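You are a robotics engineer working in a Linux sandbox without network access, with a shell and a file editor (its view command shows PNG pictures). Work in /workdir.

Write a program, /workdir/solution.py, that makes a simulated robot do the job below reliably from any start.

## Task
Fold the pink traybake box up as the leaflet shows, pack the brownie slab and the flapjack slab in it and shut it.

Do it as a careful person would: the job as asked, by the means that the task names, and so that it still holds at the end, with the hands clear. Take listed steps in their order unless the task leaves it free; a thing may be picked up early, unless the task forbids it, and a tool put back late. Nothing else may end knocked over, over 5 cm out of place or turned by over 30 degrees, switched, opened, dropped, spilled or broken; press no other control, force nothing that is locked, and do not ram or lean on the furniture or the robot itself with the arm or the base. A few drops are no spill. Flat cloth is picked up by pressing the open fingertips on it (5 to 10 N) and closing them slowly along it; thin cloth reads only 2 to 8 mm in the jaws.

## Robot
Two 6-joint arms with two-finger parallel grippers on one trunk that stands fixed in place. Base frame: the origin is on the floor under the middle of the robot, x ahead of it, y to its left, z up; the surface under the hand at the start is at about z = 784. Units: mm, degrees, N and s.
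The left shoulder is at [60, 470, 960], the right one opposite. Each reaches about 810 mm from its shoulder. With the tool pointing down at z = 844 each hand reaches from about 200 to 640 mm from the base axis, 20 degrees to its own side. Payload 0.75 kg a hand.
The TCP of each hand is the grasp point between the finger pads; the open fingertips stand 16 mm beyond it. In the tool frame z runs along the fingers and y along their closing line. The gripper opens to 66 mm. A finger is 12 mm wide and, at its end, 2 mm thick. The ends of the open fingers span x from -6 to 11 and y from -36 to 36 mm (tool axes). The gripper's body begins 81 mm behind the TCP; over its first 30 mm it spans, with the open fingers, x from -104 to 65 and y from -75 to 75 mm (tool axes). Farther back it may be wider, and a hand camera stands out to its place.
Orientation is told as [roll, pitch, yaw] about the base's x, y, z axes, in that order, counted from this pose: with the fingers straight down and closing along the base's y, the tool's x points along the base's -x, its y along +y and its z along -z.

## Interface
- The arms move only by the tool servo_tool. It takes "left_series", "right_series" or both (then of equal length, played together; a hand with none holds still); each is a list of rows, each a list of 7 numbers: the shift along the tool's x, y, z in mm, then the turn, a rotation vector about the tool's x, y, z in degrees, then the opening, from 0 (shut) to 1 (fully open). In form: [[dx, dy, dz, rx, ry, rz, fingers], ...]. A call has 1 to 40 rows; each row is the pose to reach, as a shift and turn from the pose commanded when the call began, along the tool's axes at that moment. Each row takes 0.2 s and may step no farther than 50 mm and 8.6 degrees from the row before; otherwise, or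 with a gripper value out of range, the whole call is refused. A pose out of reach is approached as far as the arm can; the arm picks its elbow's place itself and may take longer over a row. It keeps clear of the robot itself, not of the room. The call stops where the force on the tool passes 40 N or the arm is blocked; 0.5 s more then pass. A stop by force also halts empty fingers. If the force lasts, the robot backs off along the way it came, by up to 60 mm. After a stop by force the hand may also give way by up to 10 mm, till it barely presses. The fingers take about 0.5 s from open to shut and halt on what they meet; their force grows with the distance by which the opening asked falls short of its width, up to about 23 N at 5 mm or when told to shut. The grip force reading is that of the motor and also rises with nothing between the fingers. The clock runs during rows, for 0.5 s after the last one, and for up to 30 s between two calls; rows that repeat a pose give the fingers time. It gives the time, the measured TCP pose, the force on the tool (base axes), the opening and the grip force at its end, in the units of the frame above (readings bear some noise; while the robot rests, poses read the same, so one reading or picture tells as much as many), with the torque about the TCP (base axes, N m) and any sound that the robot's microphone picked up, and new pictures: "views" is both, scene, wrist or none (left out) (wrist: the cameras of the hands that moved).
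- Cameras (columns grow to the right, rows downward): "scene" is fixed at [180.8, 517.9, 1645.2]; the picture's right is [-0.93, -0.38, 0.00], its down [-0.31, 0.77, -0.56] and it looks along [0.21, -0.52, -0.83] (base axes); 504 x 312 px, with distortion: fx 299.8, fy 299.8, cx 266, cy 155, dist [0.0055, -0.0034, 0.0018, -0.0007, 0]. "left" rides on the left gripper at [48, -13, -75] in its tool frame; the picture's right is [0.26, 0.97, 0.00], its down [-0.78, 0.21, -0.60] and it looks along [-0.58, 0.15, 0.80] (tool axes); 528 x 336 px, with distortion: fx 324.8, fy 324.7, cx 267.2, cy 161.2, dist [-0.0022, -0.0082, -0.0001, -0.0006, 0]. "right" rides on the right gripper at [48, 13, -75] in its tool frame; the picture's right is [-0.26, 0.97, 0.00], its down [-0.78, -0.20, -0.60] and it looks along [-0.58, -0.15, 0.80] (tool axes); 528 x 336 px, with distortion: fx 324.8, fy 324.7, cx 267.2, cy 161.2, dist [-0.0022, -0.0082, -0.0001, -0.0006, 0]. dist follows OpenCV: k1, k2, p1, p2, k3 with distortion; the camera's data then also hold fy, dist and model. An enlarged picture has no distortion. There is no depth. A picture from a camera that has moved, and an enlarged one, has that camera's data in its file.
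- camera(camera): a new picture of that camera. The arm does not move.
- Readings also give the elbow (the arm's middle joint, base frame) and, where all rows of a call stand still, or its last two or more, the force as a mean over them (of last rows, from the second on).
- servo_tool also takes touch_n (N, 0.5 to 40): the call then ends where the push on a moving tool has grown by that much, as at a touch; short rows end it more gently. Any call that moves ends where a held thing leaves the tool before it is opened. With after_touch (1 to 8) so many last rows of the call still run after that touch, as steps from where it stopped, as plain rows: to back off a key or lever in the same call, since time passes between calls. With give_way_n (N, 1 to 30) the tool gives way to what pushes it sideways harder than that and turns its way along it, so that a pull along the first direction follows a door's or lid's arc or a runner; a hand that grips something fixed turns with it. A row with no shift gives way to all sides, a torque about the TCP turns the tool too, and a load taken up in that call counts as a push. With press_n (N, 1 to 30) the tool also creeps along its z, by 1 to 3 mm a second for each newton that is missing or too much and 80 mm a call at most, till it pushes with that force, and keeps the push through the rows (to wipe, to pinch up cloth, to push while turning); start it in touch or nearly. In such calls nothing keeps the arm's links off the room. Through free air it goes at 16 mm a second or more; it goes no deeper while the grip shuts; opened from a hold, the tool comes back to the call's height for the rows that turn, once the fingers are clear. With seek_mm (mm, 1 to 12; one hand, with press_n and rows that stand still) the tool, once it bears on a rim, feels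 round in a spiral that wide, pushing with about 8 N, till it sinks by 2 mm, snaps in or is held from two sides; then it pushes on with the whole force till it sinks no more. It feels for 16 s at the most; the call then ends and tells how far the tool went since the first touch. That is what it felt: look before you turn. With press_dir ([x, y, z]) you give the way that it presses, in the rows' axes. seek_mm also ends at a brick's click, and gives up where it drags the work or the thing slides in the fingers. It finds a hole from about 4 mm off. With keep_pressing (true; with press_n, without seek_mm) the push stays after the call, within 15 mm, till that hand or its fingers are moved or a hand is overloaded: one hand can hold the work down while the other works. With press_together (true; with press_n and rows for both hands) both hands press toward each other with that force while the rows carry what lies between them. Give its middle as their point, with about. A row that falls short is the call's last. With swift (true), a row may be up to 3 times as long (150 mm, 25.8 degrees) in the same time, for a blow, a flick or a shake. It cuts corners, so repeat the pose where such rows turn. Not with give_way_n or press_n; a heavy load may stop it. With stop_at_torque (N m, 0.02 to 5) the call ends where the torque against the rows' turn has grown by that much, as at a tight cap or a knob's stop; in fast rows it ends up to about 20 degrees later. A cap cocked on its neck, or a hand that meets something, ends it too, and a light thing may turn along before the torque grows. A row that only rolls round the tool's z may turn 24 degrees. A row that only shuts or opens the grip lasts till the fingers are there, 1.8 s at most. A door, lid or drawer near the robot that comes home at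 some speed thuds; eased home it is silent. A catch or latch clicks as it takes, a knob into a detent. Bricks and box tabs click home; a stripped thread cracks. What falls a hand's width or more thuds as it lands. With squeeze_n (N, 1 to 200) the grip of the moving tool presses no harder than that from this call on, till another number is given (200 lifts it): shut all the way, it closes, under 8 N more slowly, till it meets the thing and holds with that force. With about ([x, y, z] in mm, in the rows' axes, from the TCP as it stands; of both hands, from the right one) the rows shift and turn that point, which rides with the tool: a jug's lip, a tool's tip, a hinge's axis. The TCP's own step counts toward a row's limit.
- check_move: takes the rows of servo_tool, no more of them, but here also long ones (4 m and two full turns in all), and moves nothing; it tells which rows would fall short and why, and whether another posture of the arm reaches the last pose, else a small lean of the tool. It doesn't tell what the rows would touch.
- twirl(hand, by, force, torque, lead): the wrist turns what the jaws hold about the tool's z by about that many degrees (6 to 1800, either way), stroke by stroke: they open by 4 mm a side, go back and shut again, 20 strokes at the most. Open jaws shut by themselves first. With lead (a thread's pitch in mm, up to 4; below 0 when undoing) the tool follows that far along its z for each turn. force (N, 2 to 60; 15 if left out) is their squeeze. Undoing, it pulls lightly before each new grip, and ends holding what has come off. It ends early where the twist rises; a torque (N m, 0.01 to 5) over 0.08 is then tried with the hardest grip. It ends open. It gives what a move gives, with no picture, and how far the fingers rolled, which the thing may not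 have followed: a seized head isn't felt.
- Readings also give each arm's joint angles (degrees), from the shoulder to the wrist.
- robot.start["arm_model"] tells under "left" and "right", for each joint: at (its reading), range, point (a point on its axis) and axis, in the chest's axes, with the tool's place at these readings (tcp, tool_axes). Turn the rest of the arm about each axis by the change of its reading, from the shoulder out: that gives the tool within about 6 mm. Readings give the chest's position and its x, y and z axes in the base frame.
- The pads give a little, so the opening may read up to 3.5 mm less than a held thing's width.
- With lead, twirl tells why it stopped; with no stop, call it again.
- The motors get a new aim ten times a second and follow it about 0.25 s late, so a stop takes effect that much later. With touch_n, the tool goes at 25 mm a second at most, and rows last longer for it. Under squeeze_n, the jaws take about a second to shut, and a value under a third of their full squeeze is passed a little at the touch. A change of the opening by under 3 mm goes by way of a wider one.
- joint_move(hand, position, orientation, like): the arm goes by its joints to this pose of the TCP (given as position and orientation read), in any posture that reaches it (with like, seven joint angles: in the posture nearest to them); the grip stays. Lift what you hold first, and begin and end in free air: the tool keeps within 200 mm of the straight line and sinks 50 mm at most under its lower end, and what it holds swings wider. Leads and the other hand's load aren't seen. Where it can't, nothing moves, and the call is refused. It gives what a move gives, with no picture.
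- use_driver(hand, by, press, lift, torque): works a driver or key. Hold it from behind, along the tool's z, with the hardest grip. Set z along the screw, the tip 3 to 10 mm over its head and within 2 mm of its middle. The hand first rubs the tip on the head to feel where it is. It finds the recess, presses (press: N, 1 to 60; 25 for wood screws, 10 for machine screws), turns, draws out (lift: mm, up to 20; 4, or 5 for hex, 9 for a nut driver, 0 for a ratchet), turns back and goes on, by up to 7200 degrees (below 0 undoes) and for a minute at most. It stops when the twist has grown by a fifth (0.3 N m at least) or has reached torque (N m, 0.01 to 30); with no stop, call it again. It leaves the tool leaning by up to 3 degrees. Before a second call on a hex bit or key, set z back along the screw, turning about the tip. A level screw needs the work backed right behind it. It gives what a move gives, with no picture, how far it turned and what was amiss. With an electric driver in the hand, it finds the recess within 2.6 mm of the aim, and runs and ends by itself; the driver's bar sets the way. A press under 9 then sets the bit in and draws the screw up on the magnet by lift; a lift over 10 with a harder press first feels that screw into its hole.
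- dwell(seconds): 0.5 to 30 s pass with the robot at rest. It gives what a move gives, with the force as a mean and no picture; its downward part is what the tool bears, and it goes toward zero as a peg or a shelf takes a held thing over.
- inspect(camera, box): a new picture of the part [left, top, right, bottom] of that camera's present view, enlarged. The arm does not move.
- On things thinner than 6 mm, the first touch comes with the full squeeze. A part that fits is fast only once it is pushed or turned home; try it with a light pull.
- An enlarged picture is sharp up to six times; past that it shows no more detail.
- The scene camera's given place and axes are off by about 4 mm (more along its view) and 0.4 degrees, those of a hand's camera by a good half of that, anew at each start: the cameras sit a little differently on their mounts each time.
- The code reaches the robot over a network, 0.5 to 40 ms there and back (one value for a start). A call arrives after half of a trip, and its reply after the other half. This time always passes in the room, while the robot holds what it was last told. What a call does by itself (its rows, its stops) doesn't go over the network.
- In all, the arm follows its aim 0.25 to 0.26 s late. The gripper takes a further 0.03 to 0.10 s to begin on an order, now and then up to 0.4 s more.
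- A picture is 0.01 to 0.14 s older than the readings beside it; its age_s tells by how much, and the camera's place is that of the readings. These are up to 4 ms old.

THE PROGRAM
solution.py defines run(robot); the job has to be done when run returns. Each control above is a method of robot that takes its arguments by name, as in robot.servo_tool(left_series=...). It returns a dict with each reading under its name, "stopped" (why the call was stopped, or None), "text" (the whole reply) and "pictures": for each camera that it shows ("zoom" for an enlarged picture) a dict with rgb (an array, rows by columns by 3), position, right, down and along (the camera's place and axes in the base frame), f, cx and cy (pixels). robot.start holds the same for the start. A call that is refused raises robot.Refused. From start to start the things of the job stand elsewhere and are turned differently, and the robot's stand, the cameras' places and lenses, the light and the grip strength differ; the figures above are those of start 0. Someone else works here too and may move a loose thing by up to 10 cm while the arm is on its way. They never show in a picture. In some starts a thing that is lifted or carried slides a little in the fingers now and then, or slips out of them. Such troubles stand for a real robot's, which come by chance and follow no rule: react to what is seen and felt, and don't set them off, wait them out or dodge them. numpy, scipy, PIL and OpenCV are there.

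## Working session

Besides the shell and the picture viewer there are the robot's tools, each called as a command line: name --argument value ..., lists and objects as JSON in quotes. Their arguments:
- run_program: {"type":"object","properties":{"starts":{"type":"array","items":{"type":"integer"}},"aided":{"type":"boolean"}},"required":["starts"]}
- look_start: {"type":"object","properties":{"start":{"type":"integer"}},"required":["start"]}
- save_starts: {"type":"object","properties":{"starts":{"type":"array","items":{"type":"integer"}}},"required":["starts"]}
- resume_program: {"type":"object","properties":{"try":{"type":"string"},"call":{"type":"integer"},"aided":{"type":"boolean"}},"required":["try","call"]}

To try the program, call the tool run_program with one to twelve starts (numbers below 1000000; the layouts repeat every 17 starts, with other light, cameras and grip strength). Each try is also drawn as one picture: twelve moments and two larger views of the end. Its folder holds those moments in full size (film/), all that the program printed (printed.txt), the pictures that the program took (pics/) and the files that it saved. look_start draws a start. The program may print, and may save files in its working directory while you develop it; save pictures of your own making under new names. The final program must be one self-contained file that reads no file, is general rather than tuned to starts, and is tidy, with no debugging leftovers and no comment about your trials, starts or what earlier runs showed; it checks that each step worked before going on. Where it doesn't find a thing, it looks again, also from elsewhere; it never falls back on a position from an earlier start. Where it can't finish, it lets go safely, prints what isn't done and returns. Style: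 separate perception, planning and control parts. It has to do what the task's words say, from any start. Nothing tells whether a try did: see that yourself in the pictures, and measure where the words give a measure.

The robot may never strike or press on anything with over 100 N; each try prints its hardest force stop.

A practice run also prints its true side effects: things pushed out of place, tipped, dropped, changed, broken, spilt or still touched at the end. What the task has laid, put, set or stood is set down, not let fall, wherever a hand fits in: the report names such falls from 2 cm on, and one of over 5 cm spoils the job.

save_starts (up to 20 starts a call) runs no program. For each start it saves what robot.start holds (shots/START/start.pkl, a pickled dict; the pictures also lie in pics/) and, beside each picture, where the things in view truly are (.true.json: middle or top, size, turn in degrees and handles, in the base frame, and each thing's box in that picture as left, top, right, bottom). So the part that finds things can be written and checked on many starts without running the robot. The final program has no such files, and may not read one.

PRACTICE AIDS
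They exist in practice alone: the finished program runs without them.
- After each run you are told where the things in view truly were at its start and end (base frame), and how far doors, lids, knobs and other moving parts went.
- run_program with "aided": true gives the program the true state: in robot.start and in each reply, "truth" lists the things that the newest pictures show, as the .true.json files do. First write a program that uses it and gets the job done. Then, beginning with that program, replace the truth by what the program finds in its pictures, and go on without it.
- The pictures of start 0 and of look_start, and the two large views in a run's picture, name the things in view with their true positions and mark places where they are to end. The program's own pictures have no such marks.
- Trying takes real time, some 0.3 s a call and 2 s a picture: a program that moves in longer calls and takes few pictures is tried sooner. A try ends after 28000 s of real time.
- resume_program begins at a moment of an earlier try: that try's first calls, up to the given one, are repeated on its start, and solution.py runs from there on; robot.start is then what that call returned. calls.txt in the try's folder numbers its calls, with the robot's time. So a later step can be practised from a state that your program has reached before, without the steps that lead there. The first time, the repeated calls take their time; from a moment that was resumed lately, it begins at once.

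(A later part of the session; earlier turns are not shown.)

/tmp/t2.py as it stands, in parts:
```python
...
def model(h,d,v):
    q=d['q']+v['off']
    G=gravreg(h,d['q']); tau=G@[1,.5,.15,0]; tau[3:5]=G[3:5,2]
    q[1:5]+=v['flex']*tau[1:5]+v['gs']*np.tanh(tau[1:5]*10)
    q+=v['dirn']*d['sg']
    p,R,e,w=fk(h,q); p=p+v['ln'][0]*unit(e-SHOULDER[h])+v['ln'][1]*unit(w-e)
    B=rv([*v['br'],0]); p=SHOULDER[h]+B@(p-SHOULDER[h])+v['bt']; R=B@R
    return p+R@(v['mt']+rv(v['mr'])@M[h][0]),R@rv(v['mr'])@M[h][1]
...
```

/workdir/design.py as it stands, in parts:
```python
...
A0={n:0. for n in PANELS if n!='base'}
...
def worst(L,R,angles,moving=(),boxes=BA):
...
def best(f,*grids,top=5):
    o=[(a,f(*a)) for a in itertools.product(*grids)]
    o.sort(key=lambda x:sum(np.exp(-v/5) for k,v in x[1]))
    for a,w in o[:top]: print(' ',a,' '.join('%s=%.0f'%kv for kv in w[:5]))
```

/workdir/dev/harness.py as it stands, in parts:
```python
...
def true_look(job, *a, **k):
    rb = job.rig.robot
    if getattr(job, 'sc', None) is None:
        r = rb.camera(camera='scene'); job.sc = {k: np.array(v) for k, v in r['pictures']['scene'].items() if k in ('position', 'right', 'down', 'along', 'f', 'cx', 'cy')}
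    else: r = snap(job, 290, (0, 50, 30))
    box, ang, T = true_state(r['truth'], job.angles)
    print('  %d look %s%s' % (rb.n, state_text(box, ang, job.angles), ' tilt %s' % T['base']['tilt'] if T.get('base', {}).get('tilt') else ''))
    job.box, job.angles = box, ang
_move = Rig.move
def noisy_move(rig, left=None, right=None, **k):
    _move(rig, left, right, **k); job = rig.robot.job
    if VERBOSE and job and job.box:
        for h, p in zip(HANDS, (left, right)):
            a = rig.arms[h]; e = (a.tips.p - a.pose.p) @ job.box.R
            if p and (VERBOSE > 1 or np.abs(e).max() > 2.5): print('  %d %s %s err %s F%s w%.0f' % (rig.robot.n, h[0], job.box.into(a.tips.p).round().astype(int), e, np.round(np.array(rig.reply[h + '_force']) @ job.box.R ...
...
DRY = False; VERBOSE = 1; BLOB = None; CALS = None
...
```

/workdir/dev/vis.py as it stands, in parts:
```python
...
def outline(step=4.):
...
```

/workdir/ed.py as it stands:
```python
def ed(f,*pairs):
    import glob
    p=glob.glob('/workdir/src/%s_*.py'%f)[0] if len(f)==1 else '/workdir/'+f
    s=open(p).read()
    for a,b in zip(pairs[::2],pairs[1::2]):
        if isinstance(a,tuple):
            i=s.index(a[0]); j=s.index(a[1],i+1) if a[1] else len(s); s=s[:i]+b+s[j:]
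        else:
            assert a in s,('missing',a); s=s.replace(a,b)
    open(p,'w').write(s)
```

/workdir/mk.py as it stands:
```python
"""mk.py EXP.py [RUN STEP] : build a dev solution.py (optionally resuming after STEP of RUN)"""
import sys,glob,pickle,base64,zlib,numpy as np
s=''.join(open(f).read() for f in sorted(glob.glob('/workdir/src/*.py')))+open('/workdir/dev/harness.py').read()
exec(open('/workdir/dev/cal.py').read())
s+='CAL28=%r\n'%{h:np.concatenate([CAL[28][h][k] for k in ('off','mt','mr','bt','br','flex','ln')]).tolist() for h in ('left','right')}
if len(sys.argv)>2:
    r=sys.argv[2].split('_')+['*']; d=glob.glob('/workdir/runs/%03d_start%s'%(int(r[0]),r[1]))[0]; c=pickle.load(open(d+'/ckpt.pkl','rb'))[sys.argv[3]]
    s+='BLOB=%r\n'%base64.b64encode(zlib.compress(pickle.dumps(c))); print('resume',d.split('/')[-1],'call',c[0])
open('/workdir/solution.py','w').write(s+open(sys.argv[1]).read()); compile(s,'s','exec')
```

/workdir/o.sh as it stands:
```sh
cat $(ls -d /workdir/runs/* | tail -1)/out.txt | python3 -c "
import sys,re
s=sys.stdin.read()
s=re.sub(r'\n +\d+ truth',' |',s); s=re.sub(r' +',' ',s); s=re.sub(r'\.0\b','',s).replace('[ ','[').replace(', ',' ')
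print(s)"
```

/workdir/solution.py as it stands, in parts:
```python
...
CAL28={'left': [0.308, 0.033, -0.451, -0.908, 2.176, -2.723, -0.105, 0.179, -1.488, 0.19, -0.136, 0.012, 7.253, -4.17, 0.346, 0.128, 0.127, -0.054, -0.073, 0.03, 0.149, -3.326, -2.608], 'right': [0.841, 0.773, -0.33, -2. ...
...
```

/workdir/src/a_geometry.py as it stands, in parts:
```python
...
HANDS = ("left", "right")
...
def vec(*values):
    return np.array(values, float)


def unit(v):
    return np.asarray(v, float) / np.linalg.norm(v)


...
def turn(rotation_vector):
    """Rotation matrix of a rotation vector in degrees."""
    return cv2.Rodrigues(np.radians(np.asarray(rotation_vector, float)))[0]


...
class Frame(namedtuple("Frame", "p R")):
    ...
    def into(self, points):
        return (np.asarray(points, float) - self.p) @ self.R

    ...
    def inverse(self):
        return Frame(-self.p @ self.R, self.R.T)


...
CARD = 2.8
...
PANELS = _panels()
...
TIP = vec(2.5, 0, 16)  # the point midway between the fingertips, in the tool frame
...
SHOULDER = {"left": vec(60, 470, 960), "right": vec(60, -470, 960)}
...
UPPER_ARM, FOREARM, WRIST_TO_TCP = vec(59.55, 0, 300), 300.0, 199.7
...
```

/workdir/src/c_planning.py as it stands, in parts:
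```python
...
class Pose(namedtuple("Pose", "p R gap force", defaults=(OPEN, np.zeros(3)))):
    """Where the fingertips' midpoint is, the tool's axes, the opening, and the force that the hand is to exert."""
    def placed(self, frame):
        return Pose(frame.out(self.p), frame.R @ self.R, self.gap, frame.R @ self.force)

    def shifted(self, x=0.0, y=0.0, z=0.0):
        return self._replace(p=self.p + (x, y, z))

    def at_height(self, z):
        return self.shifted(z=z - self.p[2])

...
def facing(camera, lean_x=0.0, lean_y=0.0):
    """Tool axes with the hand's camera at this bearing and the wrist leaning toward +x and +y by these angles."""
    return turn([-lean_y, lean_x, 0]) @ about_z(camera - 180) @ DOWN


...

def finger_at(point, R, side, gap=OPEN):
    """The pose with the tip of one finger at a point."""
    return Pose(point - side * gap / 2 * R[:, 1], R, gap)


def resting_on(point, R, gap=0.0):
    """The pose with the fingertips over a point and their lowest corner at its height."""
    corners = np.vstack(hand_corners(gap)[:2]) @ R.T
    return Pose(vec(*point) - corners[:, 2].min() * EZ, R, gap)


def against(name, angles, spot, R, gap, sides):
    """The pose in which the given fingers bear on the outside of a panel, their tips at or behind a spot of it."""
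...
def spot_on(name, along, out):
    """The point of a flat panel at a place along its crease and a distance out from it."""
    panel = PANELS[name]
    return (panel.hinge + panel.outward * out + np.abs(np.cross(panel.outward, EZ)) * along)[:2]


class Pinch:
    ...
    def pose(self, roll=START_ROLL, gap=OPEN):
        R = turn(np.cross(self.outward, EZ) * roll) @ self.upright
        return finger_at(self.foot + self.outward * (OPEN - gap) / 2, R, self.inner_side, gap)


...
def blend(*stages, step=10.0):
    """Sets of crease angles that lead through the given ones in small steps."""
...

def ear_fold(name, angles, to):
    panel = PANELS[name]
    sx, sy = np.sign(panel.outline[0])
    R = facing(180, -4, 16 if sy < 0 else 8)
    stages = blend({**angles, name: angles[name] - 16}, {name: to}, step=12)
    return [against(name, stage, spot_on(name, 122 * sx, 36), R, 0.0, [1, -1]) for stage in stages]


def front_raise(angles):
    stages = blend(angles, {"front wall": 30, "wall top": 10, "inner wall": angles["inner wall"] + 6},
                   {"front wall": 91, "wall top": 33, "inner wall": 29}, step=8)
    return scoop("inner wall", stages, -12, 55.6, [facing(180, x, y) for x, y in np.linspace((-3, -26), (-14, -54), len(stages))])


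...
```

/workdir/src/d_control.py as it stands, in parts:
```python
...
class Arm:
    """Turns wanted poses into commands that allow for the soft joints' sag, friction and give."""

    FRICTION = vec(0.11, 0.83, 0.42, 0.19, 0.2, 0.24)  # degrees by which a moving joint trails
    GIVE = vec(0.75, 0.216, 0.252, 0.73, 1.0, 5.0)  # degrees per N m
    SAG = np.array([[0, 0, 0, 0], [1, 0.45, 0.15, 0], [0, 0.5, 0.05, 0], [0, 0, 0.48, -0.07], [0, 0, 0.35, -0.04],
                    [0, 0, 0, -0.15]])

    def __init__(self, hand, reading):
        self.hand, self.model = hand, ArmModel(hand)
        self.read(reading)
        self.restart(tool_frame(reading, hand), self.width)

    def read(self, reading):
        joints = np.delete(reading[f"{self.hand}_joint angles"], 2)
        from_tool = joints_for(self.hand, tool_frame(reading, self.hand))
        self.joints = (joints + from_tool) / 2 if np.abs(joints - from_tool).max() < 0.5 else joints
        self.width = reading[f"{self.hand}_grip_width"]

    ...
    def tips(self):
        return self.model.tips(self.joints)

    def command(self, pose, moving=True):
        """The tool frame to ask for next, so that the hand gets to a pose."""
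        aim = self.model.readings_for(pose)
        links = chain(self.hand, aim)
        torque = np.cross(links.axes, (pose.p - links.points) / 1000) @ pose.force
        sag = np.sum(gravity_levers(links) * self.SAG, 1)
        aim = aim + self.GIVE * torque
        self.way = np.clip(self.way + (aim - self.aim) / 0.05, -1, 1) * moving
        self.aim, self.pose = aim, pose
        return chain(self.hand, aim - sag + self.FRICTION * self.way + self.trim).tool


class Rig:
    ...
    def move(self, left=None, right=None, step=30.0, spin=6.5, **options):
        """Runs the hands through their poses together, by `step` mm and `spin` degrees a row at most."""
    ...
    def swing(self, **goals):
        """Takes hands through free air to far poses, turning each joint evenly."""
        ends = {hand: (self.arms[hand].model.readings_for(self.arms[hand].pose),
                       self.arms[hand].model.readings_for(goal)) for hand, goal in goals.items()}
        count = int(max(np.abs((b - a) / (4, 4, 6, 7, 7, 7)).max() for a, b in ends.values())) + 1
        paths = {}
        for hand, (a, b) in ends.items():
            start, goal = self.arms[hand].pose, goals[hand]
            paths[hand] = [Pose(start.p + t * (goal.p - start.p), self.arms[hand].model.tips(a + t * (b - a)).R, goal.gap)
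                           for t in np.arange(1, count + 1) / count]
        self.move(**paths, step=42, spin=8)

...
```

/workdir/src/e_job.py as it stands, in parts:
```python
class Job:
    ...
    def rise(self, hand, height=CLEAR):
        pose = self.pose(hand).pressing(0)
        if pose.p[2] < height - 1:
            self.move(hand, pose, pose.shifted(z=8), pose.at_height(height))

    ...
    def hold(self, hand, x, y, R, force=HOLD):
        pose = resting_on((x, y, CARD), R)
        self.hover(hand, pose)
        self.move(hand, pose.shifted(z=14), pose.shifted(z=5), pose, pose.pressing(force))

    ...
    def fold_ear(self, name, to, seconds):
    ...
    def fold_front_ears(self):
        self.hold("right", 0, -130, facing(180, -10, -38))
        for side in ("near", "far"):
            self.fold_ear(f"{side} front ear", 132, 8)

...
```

View /workdir/pics/leaf.png

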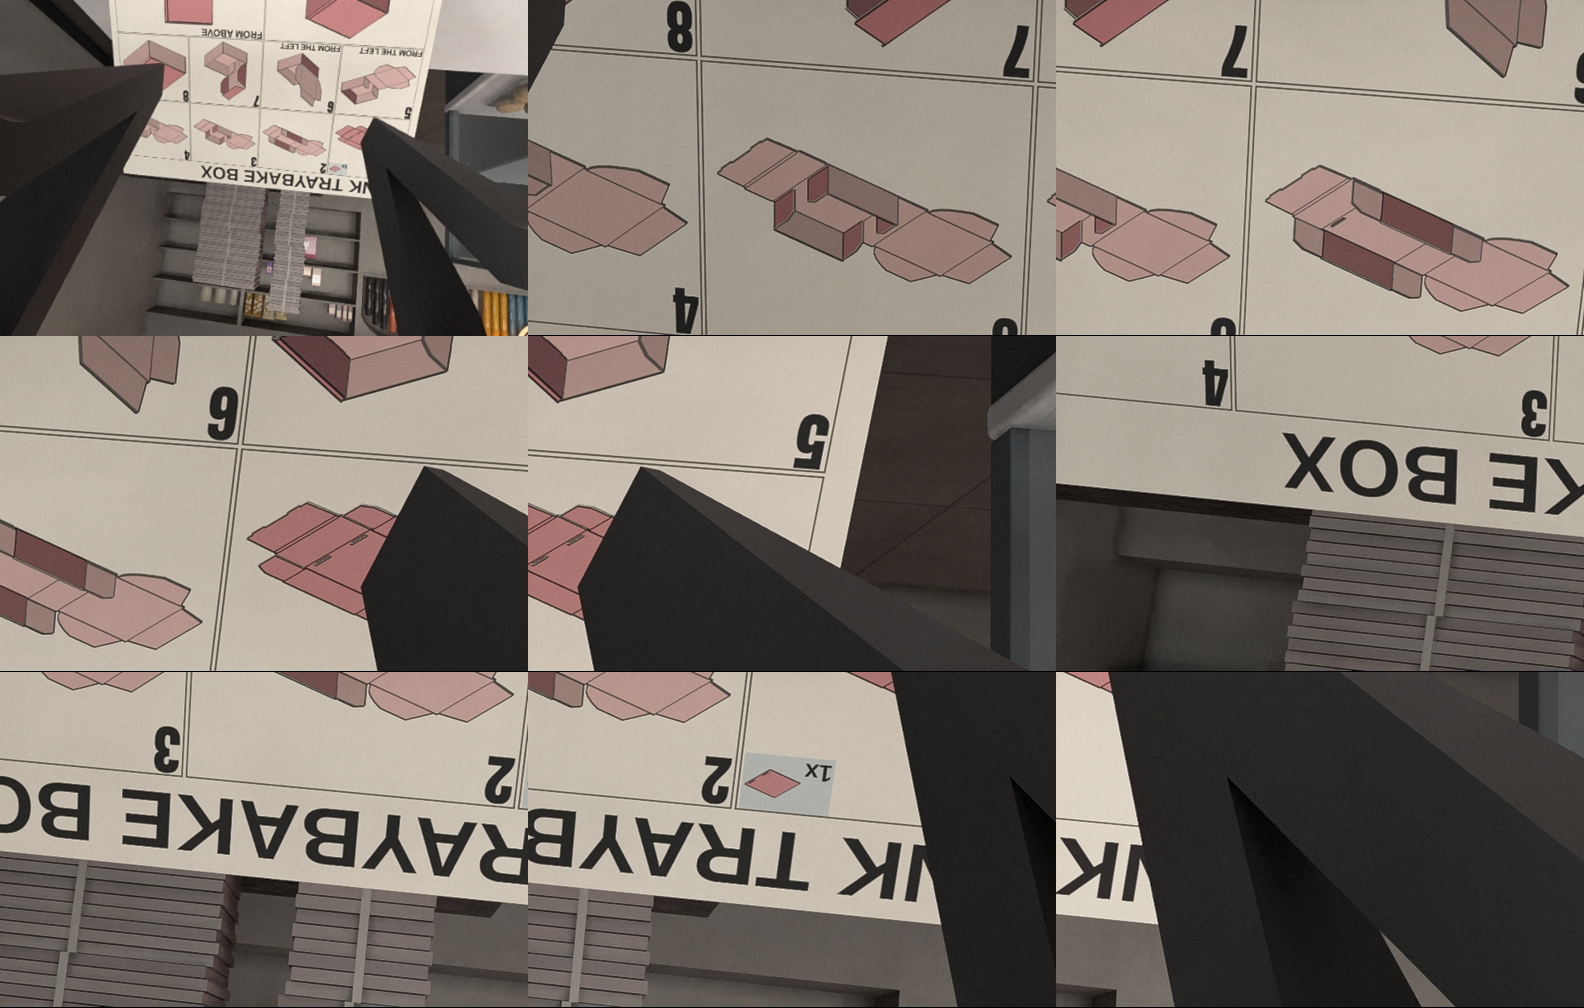

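View /workdir/runs/022_start28/film.png

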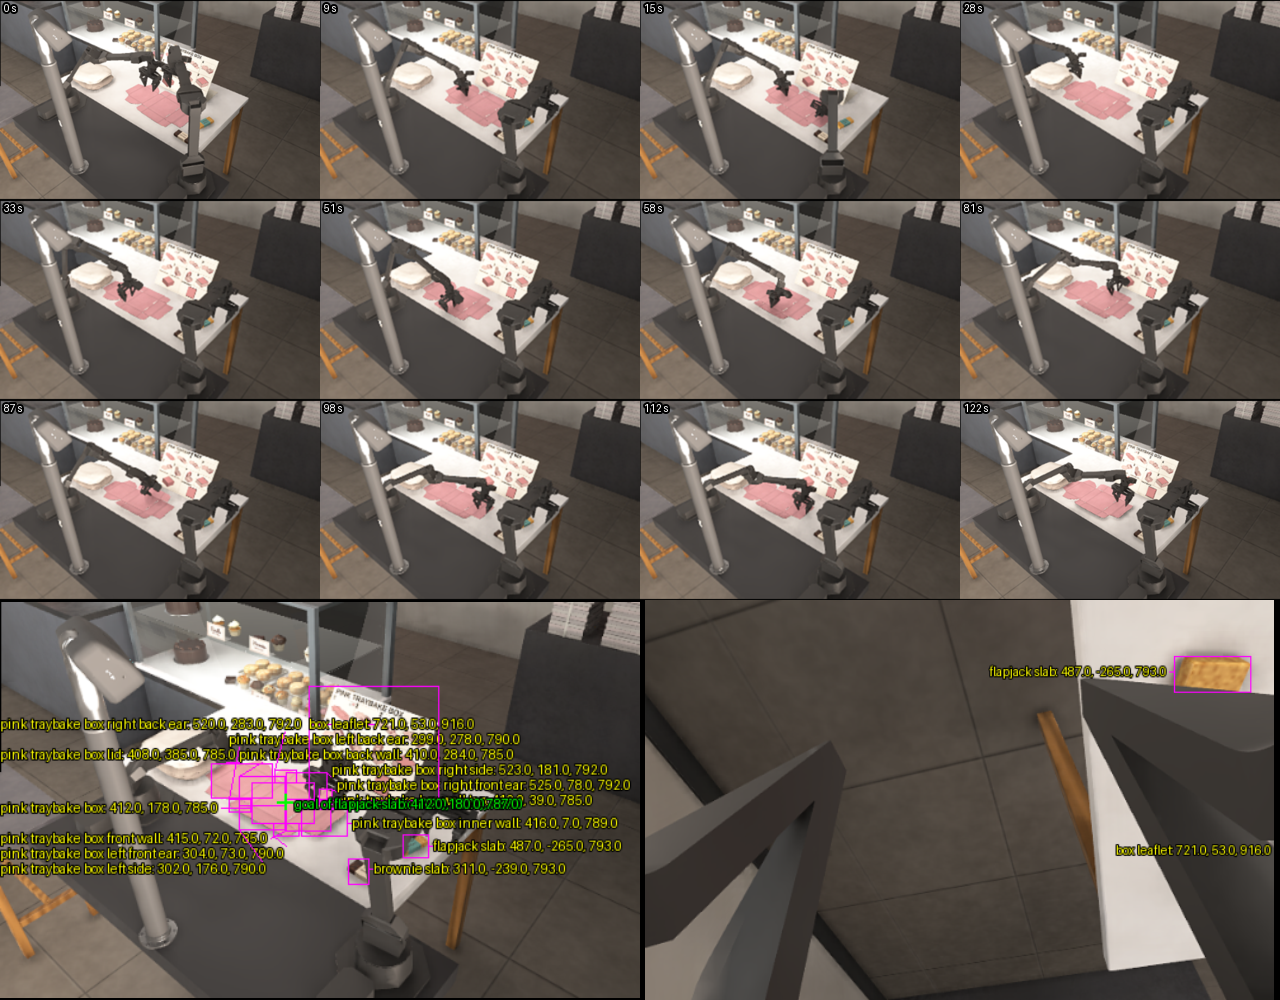

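```bash
cd /workdir && cat > /tmp/e.py <<'EOF'
exec(open('/workdir/ed.py').read())
ed('c','''def finger_at(''','''def within_reach(hand, pose):
    """A pose in the base frame, leaned toward the shoulder by as much as the arm's length needs."""
    R, axis = pose.R, unit(np.cross(pose.R[:, 2], pose.p - SHOULDER[hand]))
    for lean in range(1, 60):
        if np.linalg.norm(pose.p - (WRIST_TO_TCP + TIP[2]) * R[:, 2] - SHOULDER[hand]) < 588:
            break
        R = turn(axis * lean) @ pose.R
    return pose._replace(R=R)


def finger_at(''')
ed('d','''    FRICTION = vec(0.11, 0.83, 0.42, 0.19, 0.2, 0.24)  # degrees by which a moving joint trails
''','''    FRICTION = vec(0.11, 0.0, 0.42, 0.19, 0.2, 0.24)  # degrees by which a moving joint trails
    LOADED_FRICTION = vec(0, 0.78, 0, 0, 0, 0)  # and more of that for each degree of sag
''','''aim - sag + self.FRICTION * self.way + self.trim''','''aim - sag + (self.FRICTION + self.LOADED_FRICTION * np.abs(sag - give)) * self.way + self.trim''',
'''        aim = aim + self.GIVE * torque
''','''        give = self.GIVE * torque
        aim = aim + give
''',
'''            paths[hand] = [Pose(start.p + t * (goal.p - start.p), self.arms[hand].model.tips(a + t * (b - a)).R, goal.gap)
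''','''            paths[hand] = [within_reach(hand, Pose(start.p + t * (goal.p - start.p), self.arms[hand].model.tips(a + t * (b - a)).R, goal.gap))
''','''        ends = {hand: (self.arms''','''        goals = {hand: within_reach(hand, goal) for hand, goal in goals.items()}
        ends = {hand: (self.arms''')
ed('e','''            self.move(hand, pose, pose.shifted(z=8), pose.at_height(height))''','''            above = within_reach(hand, pose.at_height(height).placed(self.box)).placed(self.box.inverse())
            self.move(hand, pose, pose.shifted(z=8), above)''')
EOF
python3 /tmp/e.py; cat > dev/x1.py <<'EOF'
Job.look=true_look; CALS=CAL28
STEPS=['fold_sides','fold_back_ears','fold_front_ears','raise_front']
EOF
python3 mk.py dev/x1.py 22 start_creases && python3 dry.py
```

```text
resume 022_start28 call 46
== fold_sides call 46 t 122
   hover:628/rise:625 l.elbow=27
   fold_sides:695/hold:634 r.palmz=24
   fold_sides:699/sweep:688 l.platform=18
   fold_sides:699/sweep:689 hands=8
   fold_sides:700 hands=8
   fold_sides:699/sweep:686 l.leaflet=-14
   sweep:687/settle:598 l.leaflet=-14
   fold_sides:699/sweep:688 l.leaflet=-18 l:FBE=4
   fold_sides:700 l:FBE=4
== fold_back_ears call 46 t 70
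== fold_front_ears call 46 t 110
   hover:628/rise:625 r.palmz=24
   fold_front_ears:720/hold:634 r.palmz=21 r:IW=5
   fold_front_ears:722/fold_ear:708 hands=6
   fold_front_ears:722/fold_ear:711 hands=6
   fold_ear:713/rise:625 hands=6
   hover:629/swing:582 hands=7
   fold_front_ears:722/fold_ear:708 l:FS=3 hands=7
   fold_front_ears:722/fold_ear:711 hands=14
   fold_ear:713/rise:625 hands=14
== raise_front call 46 t 156
   raise_front:726/rise:625 r.palmz=21 r:IW=5
   raise_front:730/sweep:689 hands=7
   raise_front:731 hands=7
== end call 46 t 189
```

resume_program --try "022_start28" --call 46 --aided true

```text
start 28: the program ran to its end; ended at 325 s after 76 calls; force stops 0; side effects: bake box is still touched; picture: runs/023_start28/film.png
truly, at the start (base frame, mm): pink traybake box middle [455.0, 19.0, 785.0], turned -4.0 degrees; brownie slab middle [311.0, -239.0, 793.0], turned 87.0 degrees; pink traybake box inside top [455.0, 21.0, 787.0], turned -4.0 degrees; flapjack slab middle [487.0, -265.0, 793.0], turned -16.0 degrees; pink traybake box left side middle [344.0, 28.0, 785.0], turned to -0.0 degrees (shut 90.0, open 0.0); pink traybake box left back ear middle [352.0, 130.0, 785.0], turned to 0.0 degrees (shut 90.0, open 0.0); pink traybake box left front ear middle [336.0, -75.0, 785.0], turned to -0.0 degrees (shut 90.0, open 0.0); pink traybake box back wall middle [463.0, 125.0, 785.0], turned to -0.0 degrees (shut 90.0, open 0.0); pink traybake box front wall middle [447.0, -87.0, 785.0], turned to -0.0 degrees (shut 90.0, open 0.0); pink traybake box left lid wing middle [372.0, 237.0, 785.0], turned to 0.0 degrees (shut 90.0, open 0.0); pink traybake box wall top middle [444.0, -120.0, 785.0], turned to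 -0.0 degrees (shut 90.0, open 0.0); pink traybake box lid middle [471.0, 226.0, 785.0], turned to 0.0 degrees (shut 90.0, open 0.0); pink traybake box right side middle [566.0, 10.0, 785.0], turned to -0.0 degrees (shut 90.0, open 0.0); pink traybake box inner wall middle [442.0, -152.0, 785.0], turned to 0.0 degrees (shut 90.0, open 0.0); pink traybake box right back ear middle [574.0, 113.0, 785.0], turned to 0.0 degrees (shut 90.0, open 0.0); pink traybake box right front ear middle [558.0, -92.0, 785.0], turned to -0.0 degrees (shut 90.0, open 0.0)
truly, at the end (base frame, mm): pink traybake box middle [408.0, 177.0, 785.0], turned 3.0 degrees; brownie slab middle [311.0, -239.0, 793.0], turned 87.0 degrees; pink traybake box inside top [408.0, 178.0, 787.0], turned 3.0 degrees; flapjack slab middle [487.0, -265.0, 793.0], turned -16.0 degrees; pink traybake box back wall middle [402.0, 283.0, 785.0], turned to 0.2 degrees (shut 90.0, open 0.0); pink traybake box right side middle [496.0, 181.0, 814.0], turned to 76.1 degrees (shut 90.0, open 0.0); pink traybake box right back ear middle [491.0, 284.0, 814.0], turned to 0.4 degrees (shut 90.0, open 0.0); pink traybake box left side middle [317.0, 172.0, 813.0], turned to 71.1 degrees (shut 90.0, open 0.0); pink traybake box left back ear middle [313.0, 275.0, 813.0], turned to 2.6 degrees (shut 90.0, open 0.0); pink traybake box inner wall middle [417.0, 7.0, 793.0], turned to 9.7 degrees (shut 90.0, open 0.0); pink traybake box wall top middle [415.0, 38.0, 785.0], turned to 5.6 degrees (shut 90.0, open 0.0); pink traybake box front wall middle [414.0, 71.0, 785.0], turned to -0.0 degrees (shut 90.0, open 0.0); pink traybake box left front ear middle [322.0, 70.0, 813.0], turned to -1.3 degrees (shut 90.0, open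 0.0); pink traybake box right front ear middle [499.0, 79.0, 814.0], turned to 4.9 degrees (shut 90.0, open 0.0); pink traybake box lid middle [397.0, 384.0, 785.0], turned to -0.2 degrees (shut 90.0, open 0.0); pink traybake box right lid wing middle [496.0, 392.0, 785.0], turned to 0.2 degrees (shut 90.0, open 0.0)
truly, parts that move: pink traybake box left side turns from 90 (shut) to 0 (open) degrees: -0 at the start, -0 to 125.3 on the way, 71.1 at the end; pink traybake box left back ear turns from 90 (shut) to 0 (open) degrees: 0 at the start, 0 to 5.2 on the way, 2.6 at the end; pink traybake box left front ear turns from 90 (shut) to 0 (open) degrees: -0 at the start, -1.5 to 0.2 on the way, -1.3 at the end; pink traybake box back wall turns from 90 (shut) to 0 (open) degrees: -0 at the start, -0 to 0.2 on the way, 0.2 at the end; pink traybake box front wall turns from 90 (shut) to 0 (open) degrees: -0 at the start, -0.5 to 1.8 on the way, -0 at the end; pink traybake box left lid wing turns from 90 (shut) to 0 (open) degrees: 0 at the start, 0 to 0.7 on the way, 0.6 at the end; pink traybake box wall top turns from 90 (shut) to 0 (open) degrees: -0 at the start, -0.8 to 10.8 on the way, 5.6 at the end; pink traybake box lid turns from 90 (shut) to 0 (open) degrees: 0 at the start, -0.2 to 0 on the way, -0.2 at the end
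```

```bash
cd /workdir && ./o.sh
```

```text
== fold_sides call 46 t 122
 47 l [-11 -176 107] err [0.3 -1. -3.1] F[5 -8 1] w66
 49 l [-79 90 107] err [0.9 -0.4 -2.9] F[1 -1 -2] w66
 57 l [-101 54 29] err [-7.9 -0.3 -5.9] F[-5 3 -2] w66
 58 l [-23 51 47] err [-5.1 -3.8 -0.7] F[-3 0 1] w66
 59 look (415.4 176.5 -0.2) NS=125
 62 look (415.6 176.4 -0.4) NS=74
 63 l [-81 53 106] err [-1.7 -0.7 -4.3] F[2 -2 -2] w66
 68 l [17 55 52] err [-0.7 0. 3.6] F[2 -1 2] w66
 69 look (413.9 176.6 0.4) FS=129
 71 l [73 53 54] err [-3.8 -2. 1. ] F[0 0 0] w66
 72 look (413.7 176.5 0.5) FS=76
 73 l [74 54 108] err [-3.6 -1. -2.4] F[-5 1 -1] w66
== fold_back_ears call 73 t 198
 76 l [119 101 89] err [-2.6 -0.9 -1.1] F[2 -1 0] w0
 77 l [62 49 48] err [-2.7 1. 1.2] F[2 0 0] w0
 78 look (414 176.3 0.3) WT=1 FS=120 FFE=-1 FBE=1
 80 l [62 101 47] err [-4. 0.2 -0. ] F[-2 1 0] w0
 81 look (413.6 176.4 0.4) FS=76
 82 l [62 101 88] err [-3.5 0.1 -2.1] F[-1 1 -2] w0
 83 l [-123 104 87] err [-3.4 1.7 -2.9] F[2 -1 -1] w0
 84 l [-71 53 45] err [-6.5 3.3 -3. ] F[-1 0 -1] w0
 85 look (415.5 174 1.1) NS=110 NFE=-1 NBE=3
 87 l [-72 102 46] err [-5.6 1.7 -2.3] F[-2 0 0] w0
 88 look (415.7 174.1 1.1) NS=106 NBE=5
 89 l [-71 102 87] err [-4.3 2.1 -3.3] F[-1 1 -1] w0
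== fold_front_ears call 89 t 240
 94 l [-90 -103 89] err [-3.8 2.6 -1.4] F[0 -1 -1] w0
 95 l [-26 -70 26] err [-1.8 2.9 -0.4] F[0 -1 -2] w0
 96 look (415.9 175.1 1) NS=71 NBE=3
 98 l [-48 -103 40] err [-2. 0.8 6.1] F[-2 2 0] w0
 99 look (415.8 175 1.1) 
 100 l [-50 -102 88] err [-3.1 2.3 -1.8] F[-1 1 -2] w0
 101 l [118 -103 94] err [-1.8 -1.2 4.2] F[2 -1 1] w0
 103 look (408.3 176.7 3.1) FFE=5
 105 l [68 -112 45] err [-3.9 0.9 -0.5] F[-2 2 -2] w0
 106 look (408.3 176.7 3.1) 
 107 l [69 -114 91] err [-2.8 -1.4 0.9] F[2 -4 0] w0
== raise_front call 107 t 289
 108 l [69 -113 110] err [-2.7 -0.6 -0.3] F[5 -5 0] w0
 111 l [3 36 4] err [-5.2 3.5 -1. ] F[0 0 14] w0
 113 look (408.2 176.4 3.1) 
 115 r [-15 -178 28] err [-2.8 0.5 0.7] F[-2 -2 0] w66
 117 r [-7 -157 49] err [5.3 -3.9 -5.4] F[4 3 -2] w66
 119 look (407.9 176.8 3) WT=6 IW=10
 121 r [-10 -110 121] err [3.6 0.4 -0.9] F[4 3 0] w66
 122 look (407.9 177 3) 
== end call 122 t 324
```

```bash
cd /workdir && python3 lv.py last 72 122 -c3 -s0.9
```

```text
12
```

View /workdir/pics/m.png

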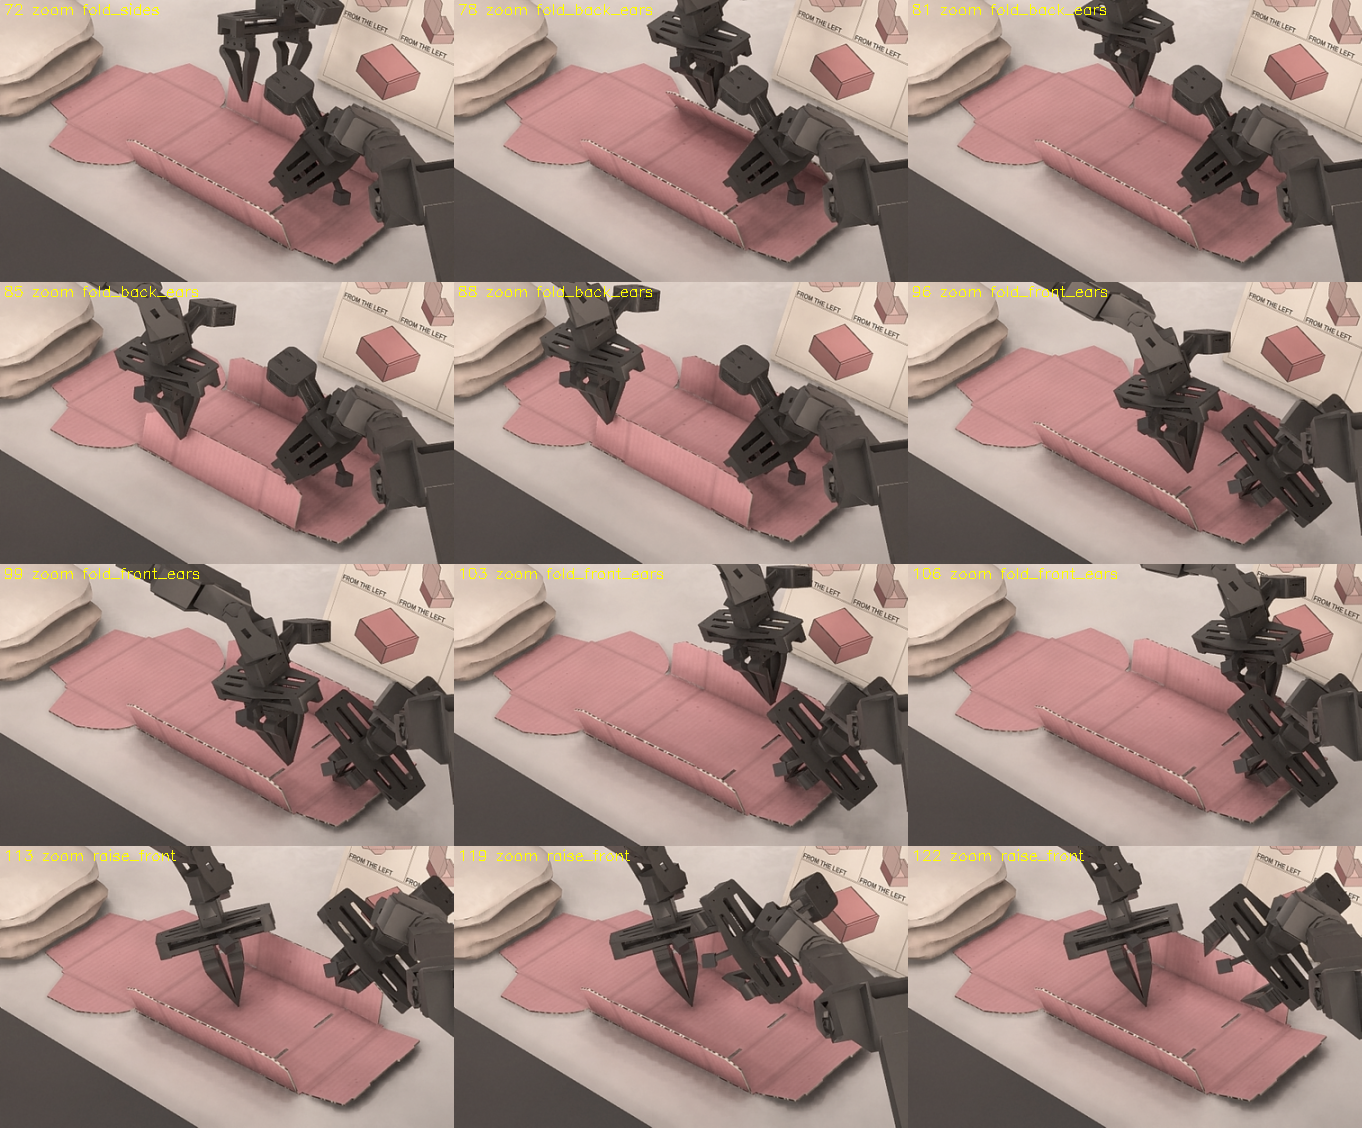

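```bash
cd /workdir && cat > /tmp/e.py <<'EOF'
exec(open('/workdir/ed.py').read())
ed('c',('def ear_fold(','def front_raise'),'''def ear_fold(name, angles, to, camera=90, lean=(0, 0)):
    """One finger's inner face turns an ear in. It bears low on the ear, so that the side wall doesn't tip instead."""
    wall = PANELS[name].parent
    sx, sy = np.sign(PANELS[name].outline[0])
    stages = blend({**angles, name: angles[name] - 14}, {name: 10, wall: 84}, {name: to, wall: angles[wall]}, step=12)
    side = np.sign(facing(camera)[0, 1] * sx)
    path = []
    for stage in stages:
        R = facing(camera + sx * sy * np.interp(stage[name], (0, 40, 140), (0, 40, 105)), *lean)
        path.append(against(name, stage, spot_on(name, 99 * sx, 46), R, 56.0, [side]))
    return path


''')
EOF
python3 /tmp/e.py; cat > /tmp/d.py <<'EOF'
exec(open('/workdir/design.py').read())
A={**A0,'near side':76,'far side':76,'inner wall':8}
H=[resting_on((12,-50,CARD),facing(-90,-8,-42))]
H2=[resting_on((0,-130,CARD),facing(180,-10,-38))]
for n,h in (('far back ear',H),('near back ear',H),('far back ear',H2),('near back ear',H2),('far front ear',H2),('near front ear',H2)):
    sx=1 if 'far' in n else -1
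    print(n); best(lambda c,lx,ly:worst(ear_fold(n,A,140,c,(lx*sx,ly))[::2],h,A,[n]),(90,270),(0,4,8),(0,6,12,18),top=3)
EOF
python3 /tmp/d.py
```

```text
far back ear
  (90, 8, 18) r.reach=3 r.palmz=9 r:FFE=25 r.q4=26 r:IW=30
  (90, 4, 18) r.reach=3 r.palmz=9 hands=24 r:FFE=25 r.q4=26
  (90, 8, 12) r.reach=3 r.palmz=9 hands=24 r:FFE=25 r.q4=26
near back ear
  (270, 8, 12) r.reach=3 r.palmz=9 hands=20 l.q4=20 r:FFE=25
  (270, 8, 18) r.reach=3 r.palmz=9 l.q4=17 hands=24 r:FFE=25
  (270, 4, 18) r.reach=3 r.palmz=9 hands=16 l.q4=25 r:FFE=25
far back ear
  (90, 4, 18) r.palmz=6 r:IW=9 r.q4=15 l:FS=50 l.q4=59
  (90, 0, 18) r.palmz=6 r:IW=9 r.q4=15 l.q4=51 l:FS=54
  (90, 0, 12) r.palmz=6 r:IW=9 r.q4=15 l:FS=49 l.q4=53
near back ear
  (270, 0, 6) r.palmz=6 r:IW=9 r.q4=15 l.q4=37 l:NS=41
  (270, 0, 12) r.palmz=6 r:IW=9 r.q4=15 l.q4=34 l.platform=44
  (270, 0, 0) r.palmz=6 r:IW=9 r.q4=15 l:NS=35 l.q5=39
far front ear
  (270, 8, 18) hands=4 r.palmz=6 r:IW=9 r.q4=15 l:FS=16
  (270, 4, 18) hands=1 r.palmz=6 r:IW=9 r.q4=15 l:FS=19
  (270, 0, 18) hands=-3 r.palmz=6 r:IW=9 r.q4=15 l:FS=21
near front ear
  (90, 8, 18) hands=5 r.palmz=6 r:IW=9 l:NS=12 r.q4=15
  (90, 4, 18) hands=4 r.palmz=6 r:IW=9 l:NS=14 r.q4=15
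  (90, 0, 18) hands=2 r.palmz=6 r:IW=9 r.q4=15 l:NS=16
```

```bash
cd /workdir && cat > /tmp/d.py <<'EOF'
exec(open('/workdir/design.py').read())
A={**A0,'near side':76,'far side':76,'inner wall':8}
for n,c in (('far front ear',270),('near front ear',90)):
    sx=1 if 'far' in n else -1
    L={(lx,ly):ear_fold(n,A,140,c,(lx*sx,ly))[::2] for lx in (4,8) for ly in (0,6,12)}
    print(n); best(lambda l,x,c,hx,hy:worst(L[l],[resting_on((x,-130,CARD),facing(c,hx,hy))],A,[n]),L,(0,-55*sx),(180,-90),(-20,-10,0),(-40,-46),top=5)
EOF
python3 /tmp/d.py
```

```text
far front ear
  ((4, 12), -55, -90, 0, -40) r:IW=8 hands=15 r.palmz=16 l.reach=19 r.q4=24
  ((8, 12), -55, -90, 0, -40) r:IW=8 l.reach=9 r.palmz=16 l:FS=20 hands=21
  ((4, 12), -55, 180, 0, -40) r.palmz=6 r:IW=9 hands=14 l.reach=19 r.q4=24
  ((4, 12), 0, -90, -10, -40) r:IW=7 hands=9 r.palmz=11 r.q4=14 l.reach=19
  ((4, 12), -55, -90, 0, -46) r.palmz=5 r:IW=7 l.reach=19 r.q4=23 hands=25
near front ear
  ((8, 12), 55, 180, 0, -40) r.palmz=6 r:IW=9 hands=10 l:NS=15 r.reach=16
  ((8, 6), 55, 180, 0, -40) r.palmz=6 hands=8 r:IW=9 r.reach=16 l:NS=20
  ((8, 0), 55, 180, 0, -40) r.palmz=6 hands=7 r:IW=9 r.reach=16 l:NS=25
  ((4, 12), 55, 180, 0, -40) hands=5 r.palmz=6 r:IW=9 r.reach=16 l:NS=22
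  ((8, 12), 0, 180, 0, -40) hands=3 r.palmz=6 r:IW=9 l:NS=15 l.q4=29
```

```bash
cd /workdir && cat > /tmp/e.py <<'EOF'
exec(open('/workdir/ed.py').read())
ed('c','def ear_fold(name, angles, to, camera=90, lean=(0, 0)):','def ear_fold(name, angles, to):',
'''    side = np.sign(facing(camera)''','''    camera = 180 - 90 * sx * sy
    side = np.sign(facing(camera)''','*lean)','6 * sx, 9)')
ed('e','''        self.hold("right", 0, -130, facing(180, -10, -38))
        for side in ("near", "far"):
''','''        for side, x in (("near", 55), ("far", -55)):
            self.hold("right", x, -130, facing(180, 0, -40))
''')
ed('dev/harness.py','''def noisy_move(rig, left=None, right=None, **k):
''','''TRACE = []
def noisy_move(rig, left=None, right=None, **k):
    n = max(len(left or []), len(right or []))
    if n > 1 and not DRY and any(f.name in TRACE for f in traceback.extract_stack()[-4:]) and 'rise' not in [f.name for f in traceback.extract_stack()]:
        for i in range(n):
            _move(rig, left and [left[min(i, len(left) - 1)]], right and [right[min(i, len(right) - 1)]], **k); job = rig.robot.job
            for h, p in zip(HANDS, (left, right)):
                a = rig.arms[h]
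                if p: print('  %s%s e%s' % (h[0], job.box.into(a.tips.p).round().astype(int), ((a.tips.p - a.pose.p) @ job.box.R).round().astype(int)), end='')
            b = job.box; true_look(job); job.box = b
        return
''')
EOF
python3 /tmp/e.py; cat > dev/x1.py <<'EOF'
Job.look=true_look; CALS=CAL28; VERBOSE=0
def t1(job): TRACE[:]=['fold_ear']; job.fold_ear('far back ear',145,8); TRACE[:]=['sweep']
def t2(job): job.fold_ear('near back ear',145,8)
STEPS=[t1,t2,'fold_front_ears','raise_front']
EOF
python3 mk.py dev/x1.py 23 fold_sides && python3 dry.py
```

```text
resume 023_start28 call 73
== t1 call 73 t 198
   t1:841/fold_ear:714 l:FS=3
   t1:841/fold_ear:717 l:FS=3
== t2 call 73 t 23
   t2:842/fold_ear:714 hands=12 l:NS=3
   t2:842/fold_ear:717 l:NS=3 hands=12
== fold_front_ears call 73 t 48
   hover:634/rise:631 r.palmz=24
   fold_front_ears:727/hold:640 r.palmz=21 r:IW=5
   fold_front_ears:728/fold_ear:714 hands=12
   hover:634/rise:631 r.palmz=21 r:IW=5 hands=-1
   hover:635/swing:588 hands=-4
   fold_front_ears:727/hold:640 hands=-4 r.palmz=21 r:IW=5
   hover:635/swing:588 hands=9
== raise_front call 73 t 115
   raise_front:732/rise:631 r.palmz=21 r:IW=5
   raise_front:736/sweep:695 hands=7
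   raise_front:737 hands=7
== end call 73 t 148
```

resume_program --try "023_start28" --call 73 --aided true

```text
start 28: the program ran to its end; ended at 403 s after 150 calls; force stops 0; side effects: bake box is still touched; picture: runs/024_start28/film.png
truly, at the start (base frame, mm): pink traybake box middle [455.0, 19.0, 785.0], turned -4.0 degrees; brownie slab middle [311.0, -239.0, 793.0], turned 87.0 degrees; pink traybake box inside top [455.0, 21.0, 787.0], turned -4.0 degrees; flapjack slab middle [487.0, -265.0, 793.0], turned -16.0 degrees; pink traybake box left side middle [344.0, 28.0, 785.0], turned to -0.0 degrees (shut 90.0, open 0.0); pink traybake box left back ear middle [352.0, 130.0, 785.0], turned to 0.0 degrees (shut 90.0, open 0.0); pink traybake box left front ear middle [336.0, -75.0, 785.0], turned to -0.0 degrees (shut 90.0, open 0.0); pink traybake box back wall middle [463.0, 125.0, 785.0], turned to -0.0 degrees (shut 90.0, open 0.0); pink traybake box front wall middle [447.0, -87.0, 785.0], turned to -0.0 degrees (shut 90.0, open 0.0); pink traybake box left lid wing middle [372.0, 237.0, 785.0], turned to 0.0 degrees (shut 90.0, open 0.0); pink traybake box wall top middle [444.0, -120.0, 785.0], turned to -0.0 degrees (shut 90.0, open 0.0); pink traybake box lid middle [471.0, 226.0, 785.0], turned to 0.0 degrees (shut 90.0, open 0.0); pink traybake box right side middle [566.0, 10.0, 785.0], turned to -0.0 degrees (shut 90.0, open 0.0); pink traybake box inner wall middle [442.0, -152.0, 785.0], turned to 0.0 degrees (shut 90.0, open 0.0); pink traybake box right back ear middle [574.0, 113.0, 785.0], turned to 0.0 degrees (shut 90.0, open 0.0); pink traybake box right front ear middle [558.0, -92.0, 785.0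], turned to -0.0 degrees (shut 90.0, open 0.0)
truly, at the end (base frame, mm): pink traybake box middle [413.0, 177.0, 785.0], turned 1.0 degrees; brownie slab middle [311.0, -239.0, 793.0], turned 87.0 degrees; pink traybake box inside top [413.0, 179.0, 787.0], turned 1.0 degrees; flapjack slab middle [487.0, -265.0, 793.0], turned -16.0 degrees; pink traybake box inner wall middle [415.0, 56.0, 868.0], turned to 12.7 degrees (shut 90.0, open 0.0); pink traybake box back wall middle [412.0, 283.0, 785.0], turned to 0.1 degrees (shut 90.0, open 0.0); pink traybake box right back ear middle [479.0, 255.0, 824.0], turned to 82.2 degrees (shut 90.0, open 0.0); pink traybake box wall top middle [415.0, 65.0, 837.0], turned to 6.0 degrees (shut 90.0, open 0.0); pink traybake box left back ear middle [346.0, 253.0, 824.0], turned to 82.9 degrees (shut 90.0, open 0.0); pink traybake box right side middle [507.0, 178.0, 812.0], turned to 66.6 degrees (shut 90.0, open 0.0); pink traybake box left side middle [320.0, 176.0, 812.0], turned to 66.5 degrees (shut 90.0, open 0.0); pink traybake box front wall middle [414.0, 84.0, 810.0], turned to 55.4 degrees (shut 90.0, open 0.0); pink traybake box left front ear middle [348.0, 100.0, 824.0], turned to 84.2 degrees (shut 90.0, open 0.0); pink traybake box right front ear middle [481.0, 98.0, 824.0], turned to 77.1 degrees (shut 90.0, open 0.0); pink traybake box lid middle [411.0, 384.0, 785.0], turned to -0.1 degrees (shut 90.0, open 0.0); pink traybake box right lid wing middle [511.0, 389.0, 785.0], turned to 0.1 degrees (shut 90.0, open 0.0)
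truly, parts that move: pink traybake box left side turns from 90 (shut) to 0 (open) degrees: -0 at the start, -0 to 125.3 on the way, 66.5 at the end; pink traybake box left back ear turns from 90 (shut) to 0 (open) degrees: 0 at the start, 0 to 140.5 on the way, 82.9 at the end; pink traybake box left front ear turns from 90 (shut) to 0 (open) degrees: -0 at the start, -0 to 142.4 on the way, 84.2 at the end; pink traybake box back wall turns from 90 (shut) to 0 (open) degrees: -0 at the start, -0 to 0.1 on the way, 0.1 at the end; pink traybake box front wall turns from 90 (shut) to 0 (open) degrees: -0 at the start, -0.3 to 97.9 on the way, 55.4 at the end; pink traybake box left lid wing turns from 90 (shut) to 0 (open) degrees: 0 at the start, 0 to 0.7 on the way, 0.6 at the end; pink traybake box wall top turns from 90 (shut) to 0 (open) degrees: -0 at the start, -0.8 to 16.7 on the way, 6 at the end; pink traybake box lid turns from 90 (shut) to 0 (open) degrees: 0 at the start, -0.1 to 0 on the way, -0.1 at the end
```

```bash
cd /workdir && ./o.sh
```

```text
== t1 call 73 t 198
 l[75 66 103] e[-2 -1 -3] 75 look (413.7 176.5 0.5) 
 l[73 77 101] e[-3 -3 -1] 77 look (413.7 176.5 0.5) 
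 l[73 90 96] e[-3 -2 -2] 79 look (413.7 176.5 0.5) 
 l[72 102 93] e[-3 -3 -1] 81 look (413.7 176.5 0.5) 
 l[72 115 89] e[-3 -1 -1] 83 look (413.7 176.5 0.5) 
 l[71 116 18] e[-4 -1 1] 85 look (413.7 176.5 0.5) 
 l[57 119 21] e[-2 0 0] 87 look (413.7 176.5 0.5) FBE=4
 l[47 115 22] e[-2 1 -2] 89 look (413.7 176.5 0.5) FS=80 FBE=13
 l[40 109 24] e[-2 2 -1] 91 look (413.8 176.5 0.5) FS=81 FBE=21
 l[34 100 26] e[-3 2 -1] 93 look (413.7 176.5 0.5) FBE=32
 l[30 92 27] e[-3 3 -1] 95 look (413.7 176.5 0.5) FS=80 FBE=42
 l[29 84 29] e[-2 4 0] 97 look (413.6 176.5 0.5) FS=78 FBE=50
 l[26 74 30] e[-2 3 0] 99 look (413.7 176.5 0.5) FBE=62
 l[27 65 31] e[-2 4 0] 101 look (413.7 176.5 0.5) FS=76 FBE=71
 l[29 55 32] e[-2 4 0] 103 look (413.7 176.4 0.5) FS=75 FBE=82
 l[32 45 31] e[-3 4 -1] 105 look (413.7 176.4 0.5) FBE=92
 l[38 35 32] e[-3 3 0] 107 look (413.7 176.4 0.5) FS=72 FBE=104
 l[44 27 31] e[-3 3 0] 109 look (413.7 176.5 0.5) FS=70 FBE=116
 l[52 19 29] e[-4 2 -1] 111 look (413.6 176.4 0.5) FS=69 FBE=127
 l[61 13 29] e[-3 1 0] 113 look (413.6 176.4 0.5) FS=65 FBE=139
 114 look (413.6 176.4 0.5) 
 l[61 13 30] e[-2 1 1] 117 look (413.7 176.4 0.5) 
 l[53 18 31] e[-3 0 1] 119 look (413.6 176.4 0.5) FBE=128
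 l[44 25 32] e[-3 1 1] 121 look (413.7 176.5 0.5) FBE=117
 l[38 32 32] e[-3 -1 -1] 123 look (413.6 176.5 0.5) FBE=109
 l[32 41 33] e[-3 -1 1] 125 look (413.6 176.5 0.5) FBE=98
 l[28 50 32] e[-3 -1 -1] 127 look (413.6 176.4 0.5) FBE=88
 l[25 61 31] e[-4 0 0] 129 look (413.6 176.4 0.5) FBE=82
 l[26 71 29] e[-3 0 -2] 131 look (413.6 176.4 0.5) 
 132 look (413.6 176.4 0.5) 
== t2 call 133 t 247
 140 look (413.6 176.4 0.5) NS=63 NBE=140
 144 look (413.6 176.5 0.5) NBE=83
== fold_front_ears call 145 t 276
 157 look (414 177.1 0.5) WT=1 NS=71 NFE=142
 160 look (414 177 0.5) NS=69 NFE=84
 171 look (413.8 177.1 0.6) FS=77 FFE=134
 174 look (413.7 177 0.6) FS=72 FFE=77
== raise_front call 175 t 353
 180 look (413.5 177 0.6) 
 r[-40 -147 108] e[1 -1 -2] 182 look (413.5 177 0.6) 
 r[-25 -162 109] e[1 1 -1] 184 look (413.5 177 0.6) 
 r[-12 -180 111] e[1 -1 1] 186 look (413.5 177 0.6) 
 r[-13 -180 37] e[0 -1 -2] 188 look (413.5 177 0.6) 
 r[-13 -180 27] e[0 -1 0] 190 look (413.5 177 0.6) 
 r[-12 -179 17] e[0 0 0] 193 look (413.5 177 0.6) 
 r[-10 -164 16] e[2 0 -1] 195 look (413.5 177 0.6) 
 r[-10 -156 40] e[3 -1 0] 197 look (413.5 176.9 0.6) FR=7 WT=5 IW=16
 r[-10 -155 50] e[3 -2 -4] 199 look (413.5 176.9 0.6) FR=11
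 r[-11 -145 71] e[2 -1 -2] 201 look (413.5 176.9 0.6) FR=19 WT=7 IW=19
 r[-10 -134 87] e[3 0 -3] 203 look (413.5 177 0.6) FR=26 WT=9 IW=21
 r[-10 -121 102] e[3 0 -1] 205 look (413.5 177 0.7) FR=37
 r[-10 -109 112] e[3 -3 -2] 207 look (413.3 177 0.6) FR=46
 r[-9 -92 121] e[5 -2 -1] 209 look (413.4 177 0.6) FR=57
 r[-10 -76 128] e[4 -2 1] 211 look (413.4 177 0.7) FR=67 FS=71 FFE=81
 r[-10 -60 128] e[4 -2 0] 213 look (413.4 176.9 0.6) FR=78 FFE=85
 r[-11 -43 129] e[4 -1 2] 215 look (413.4 177 0.6) FR=88 NFE=89 FFE=89
 r[-12 -27 126] e[4 0 3] 217 look (413.3 177.1 0.6) FR=94 WT=10 IW=22 NFE=102 FFE=102
 r[-11 -15 120] e[4 -1 4] 219 look (413.3 177 0.6) FR=97 WT=17 IW=28 NFE=111 FFE=113
 220 look (413.3 177 0.6) 
 223 look (413.4 177 0.6) FR=55 WT=6 IW=13 NS=66 NFE=84 FS=67 FFE=77
== end call 223 t 403
```

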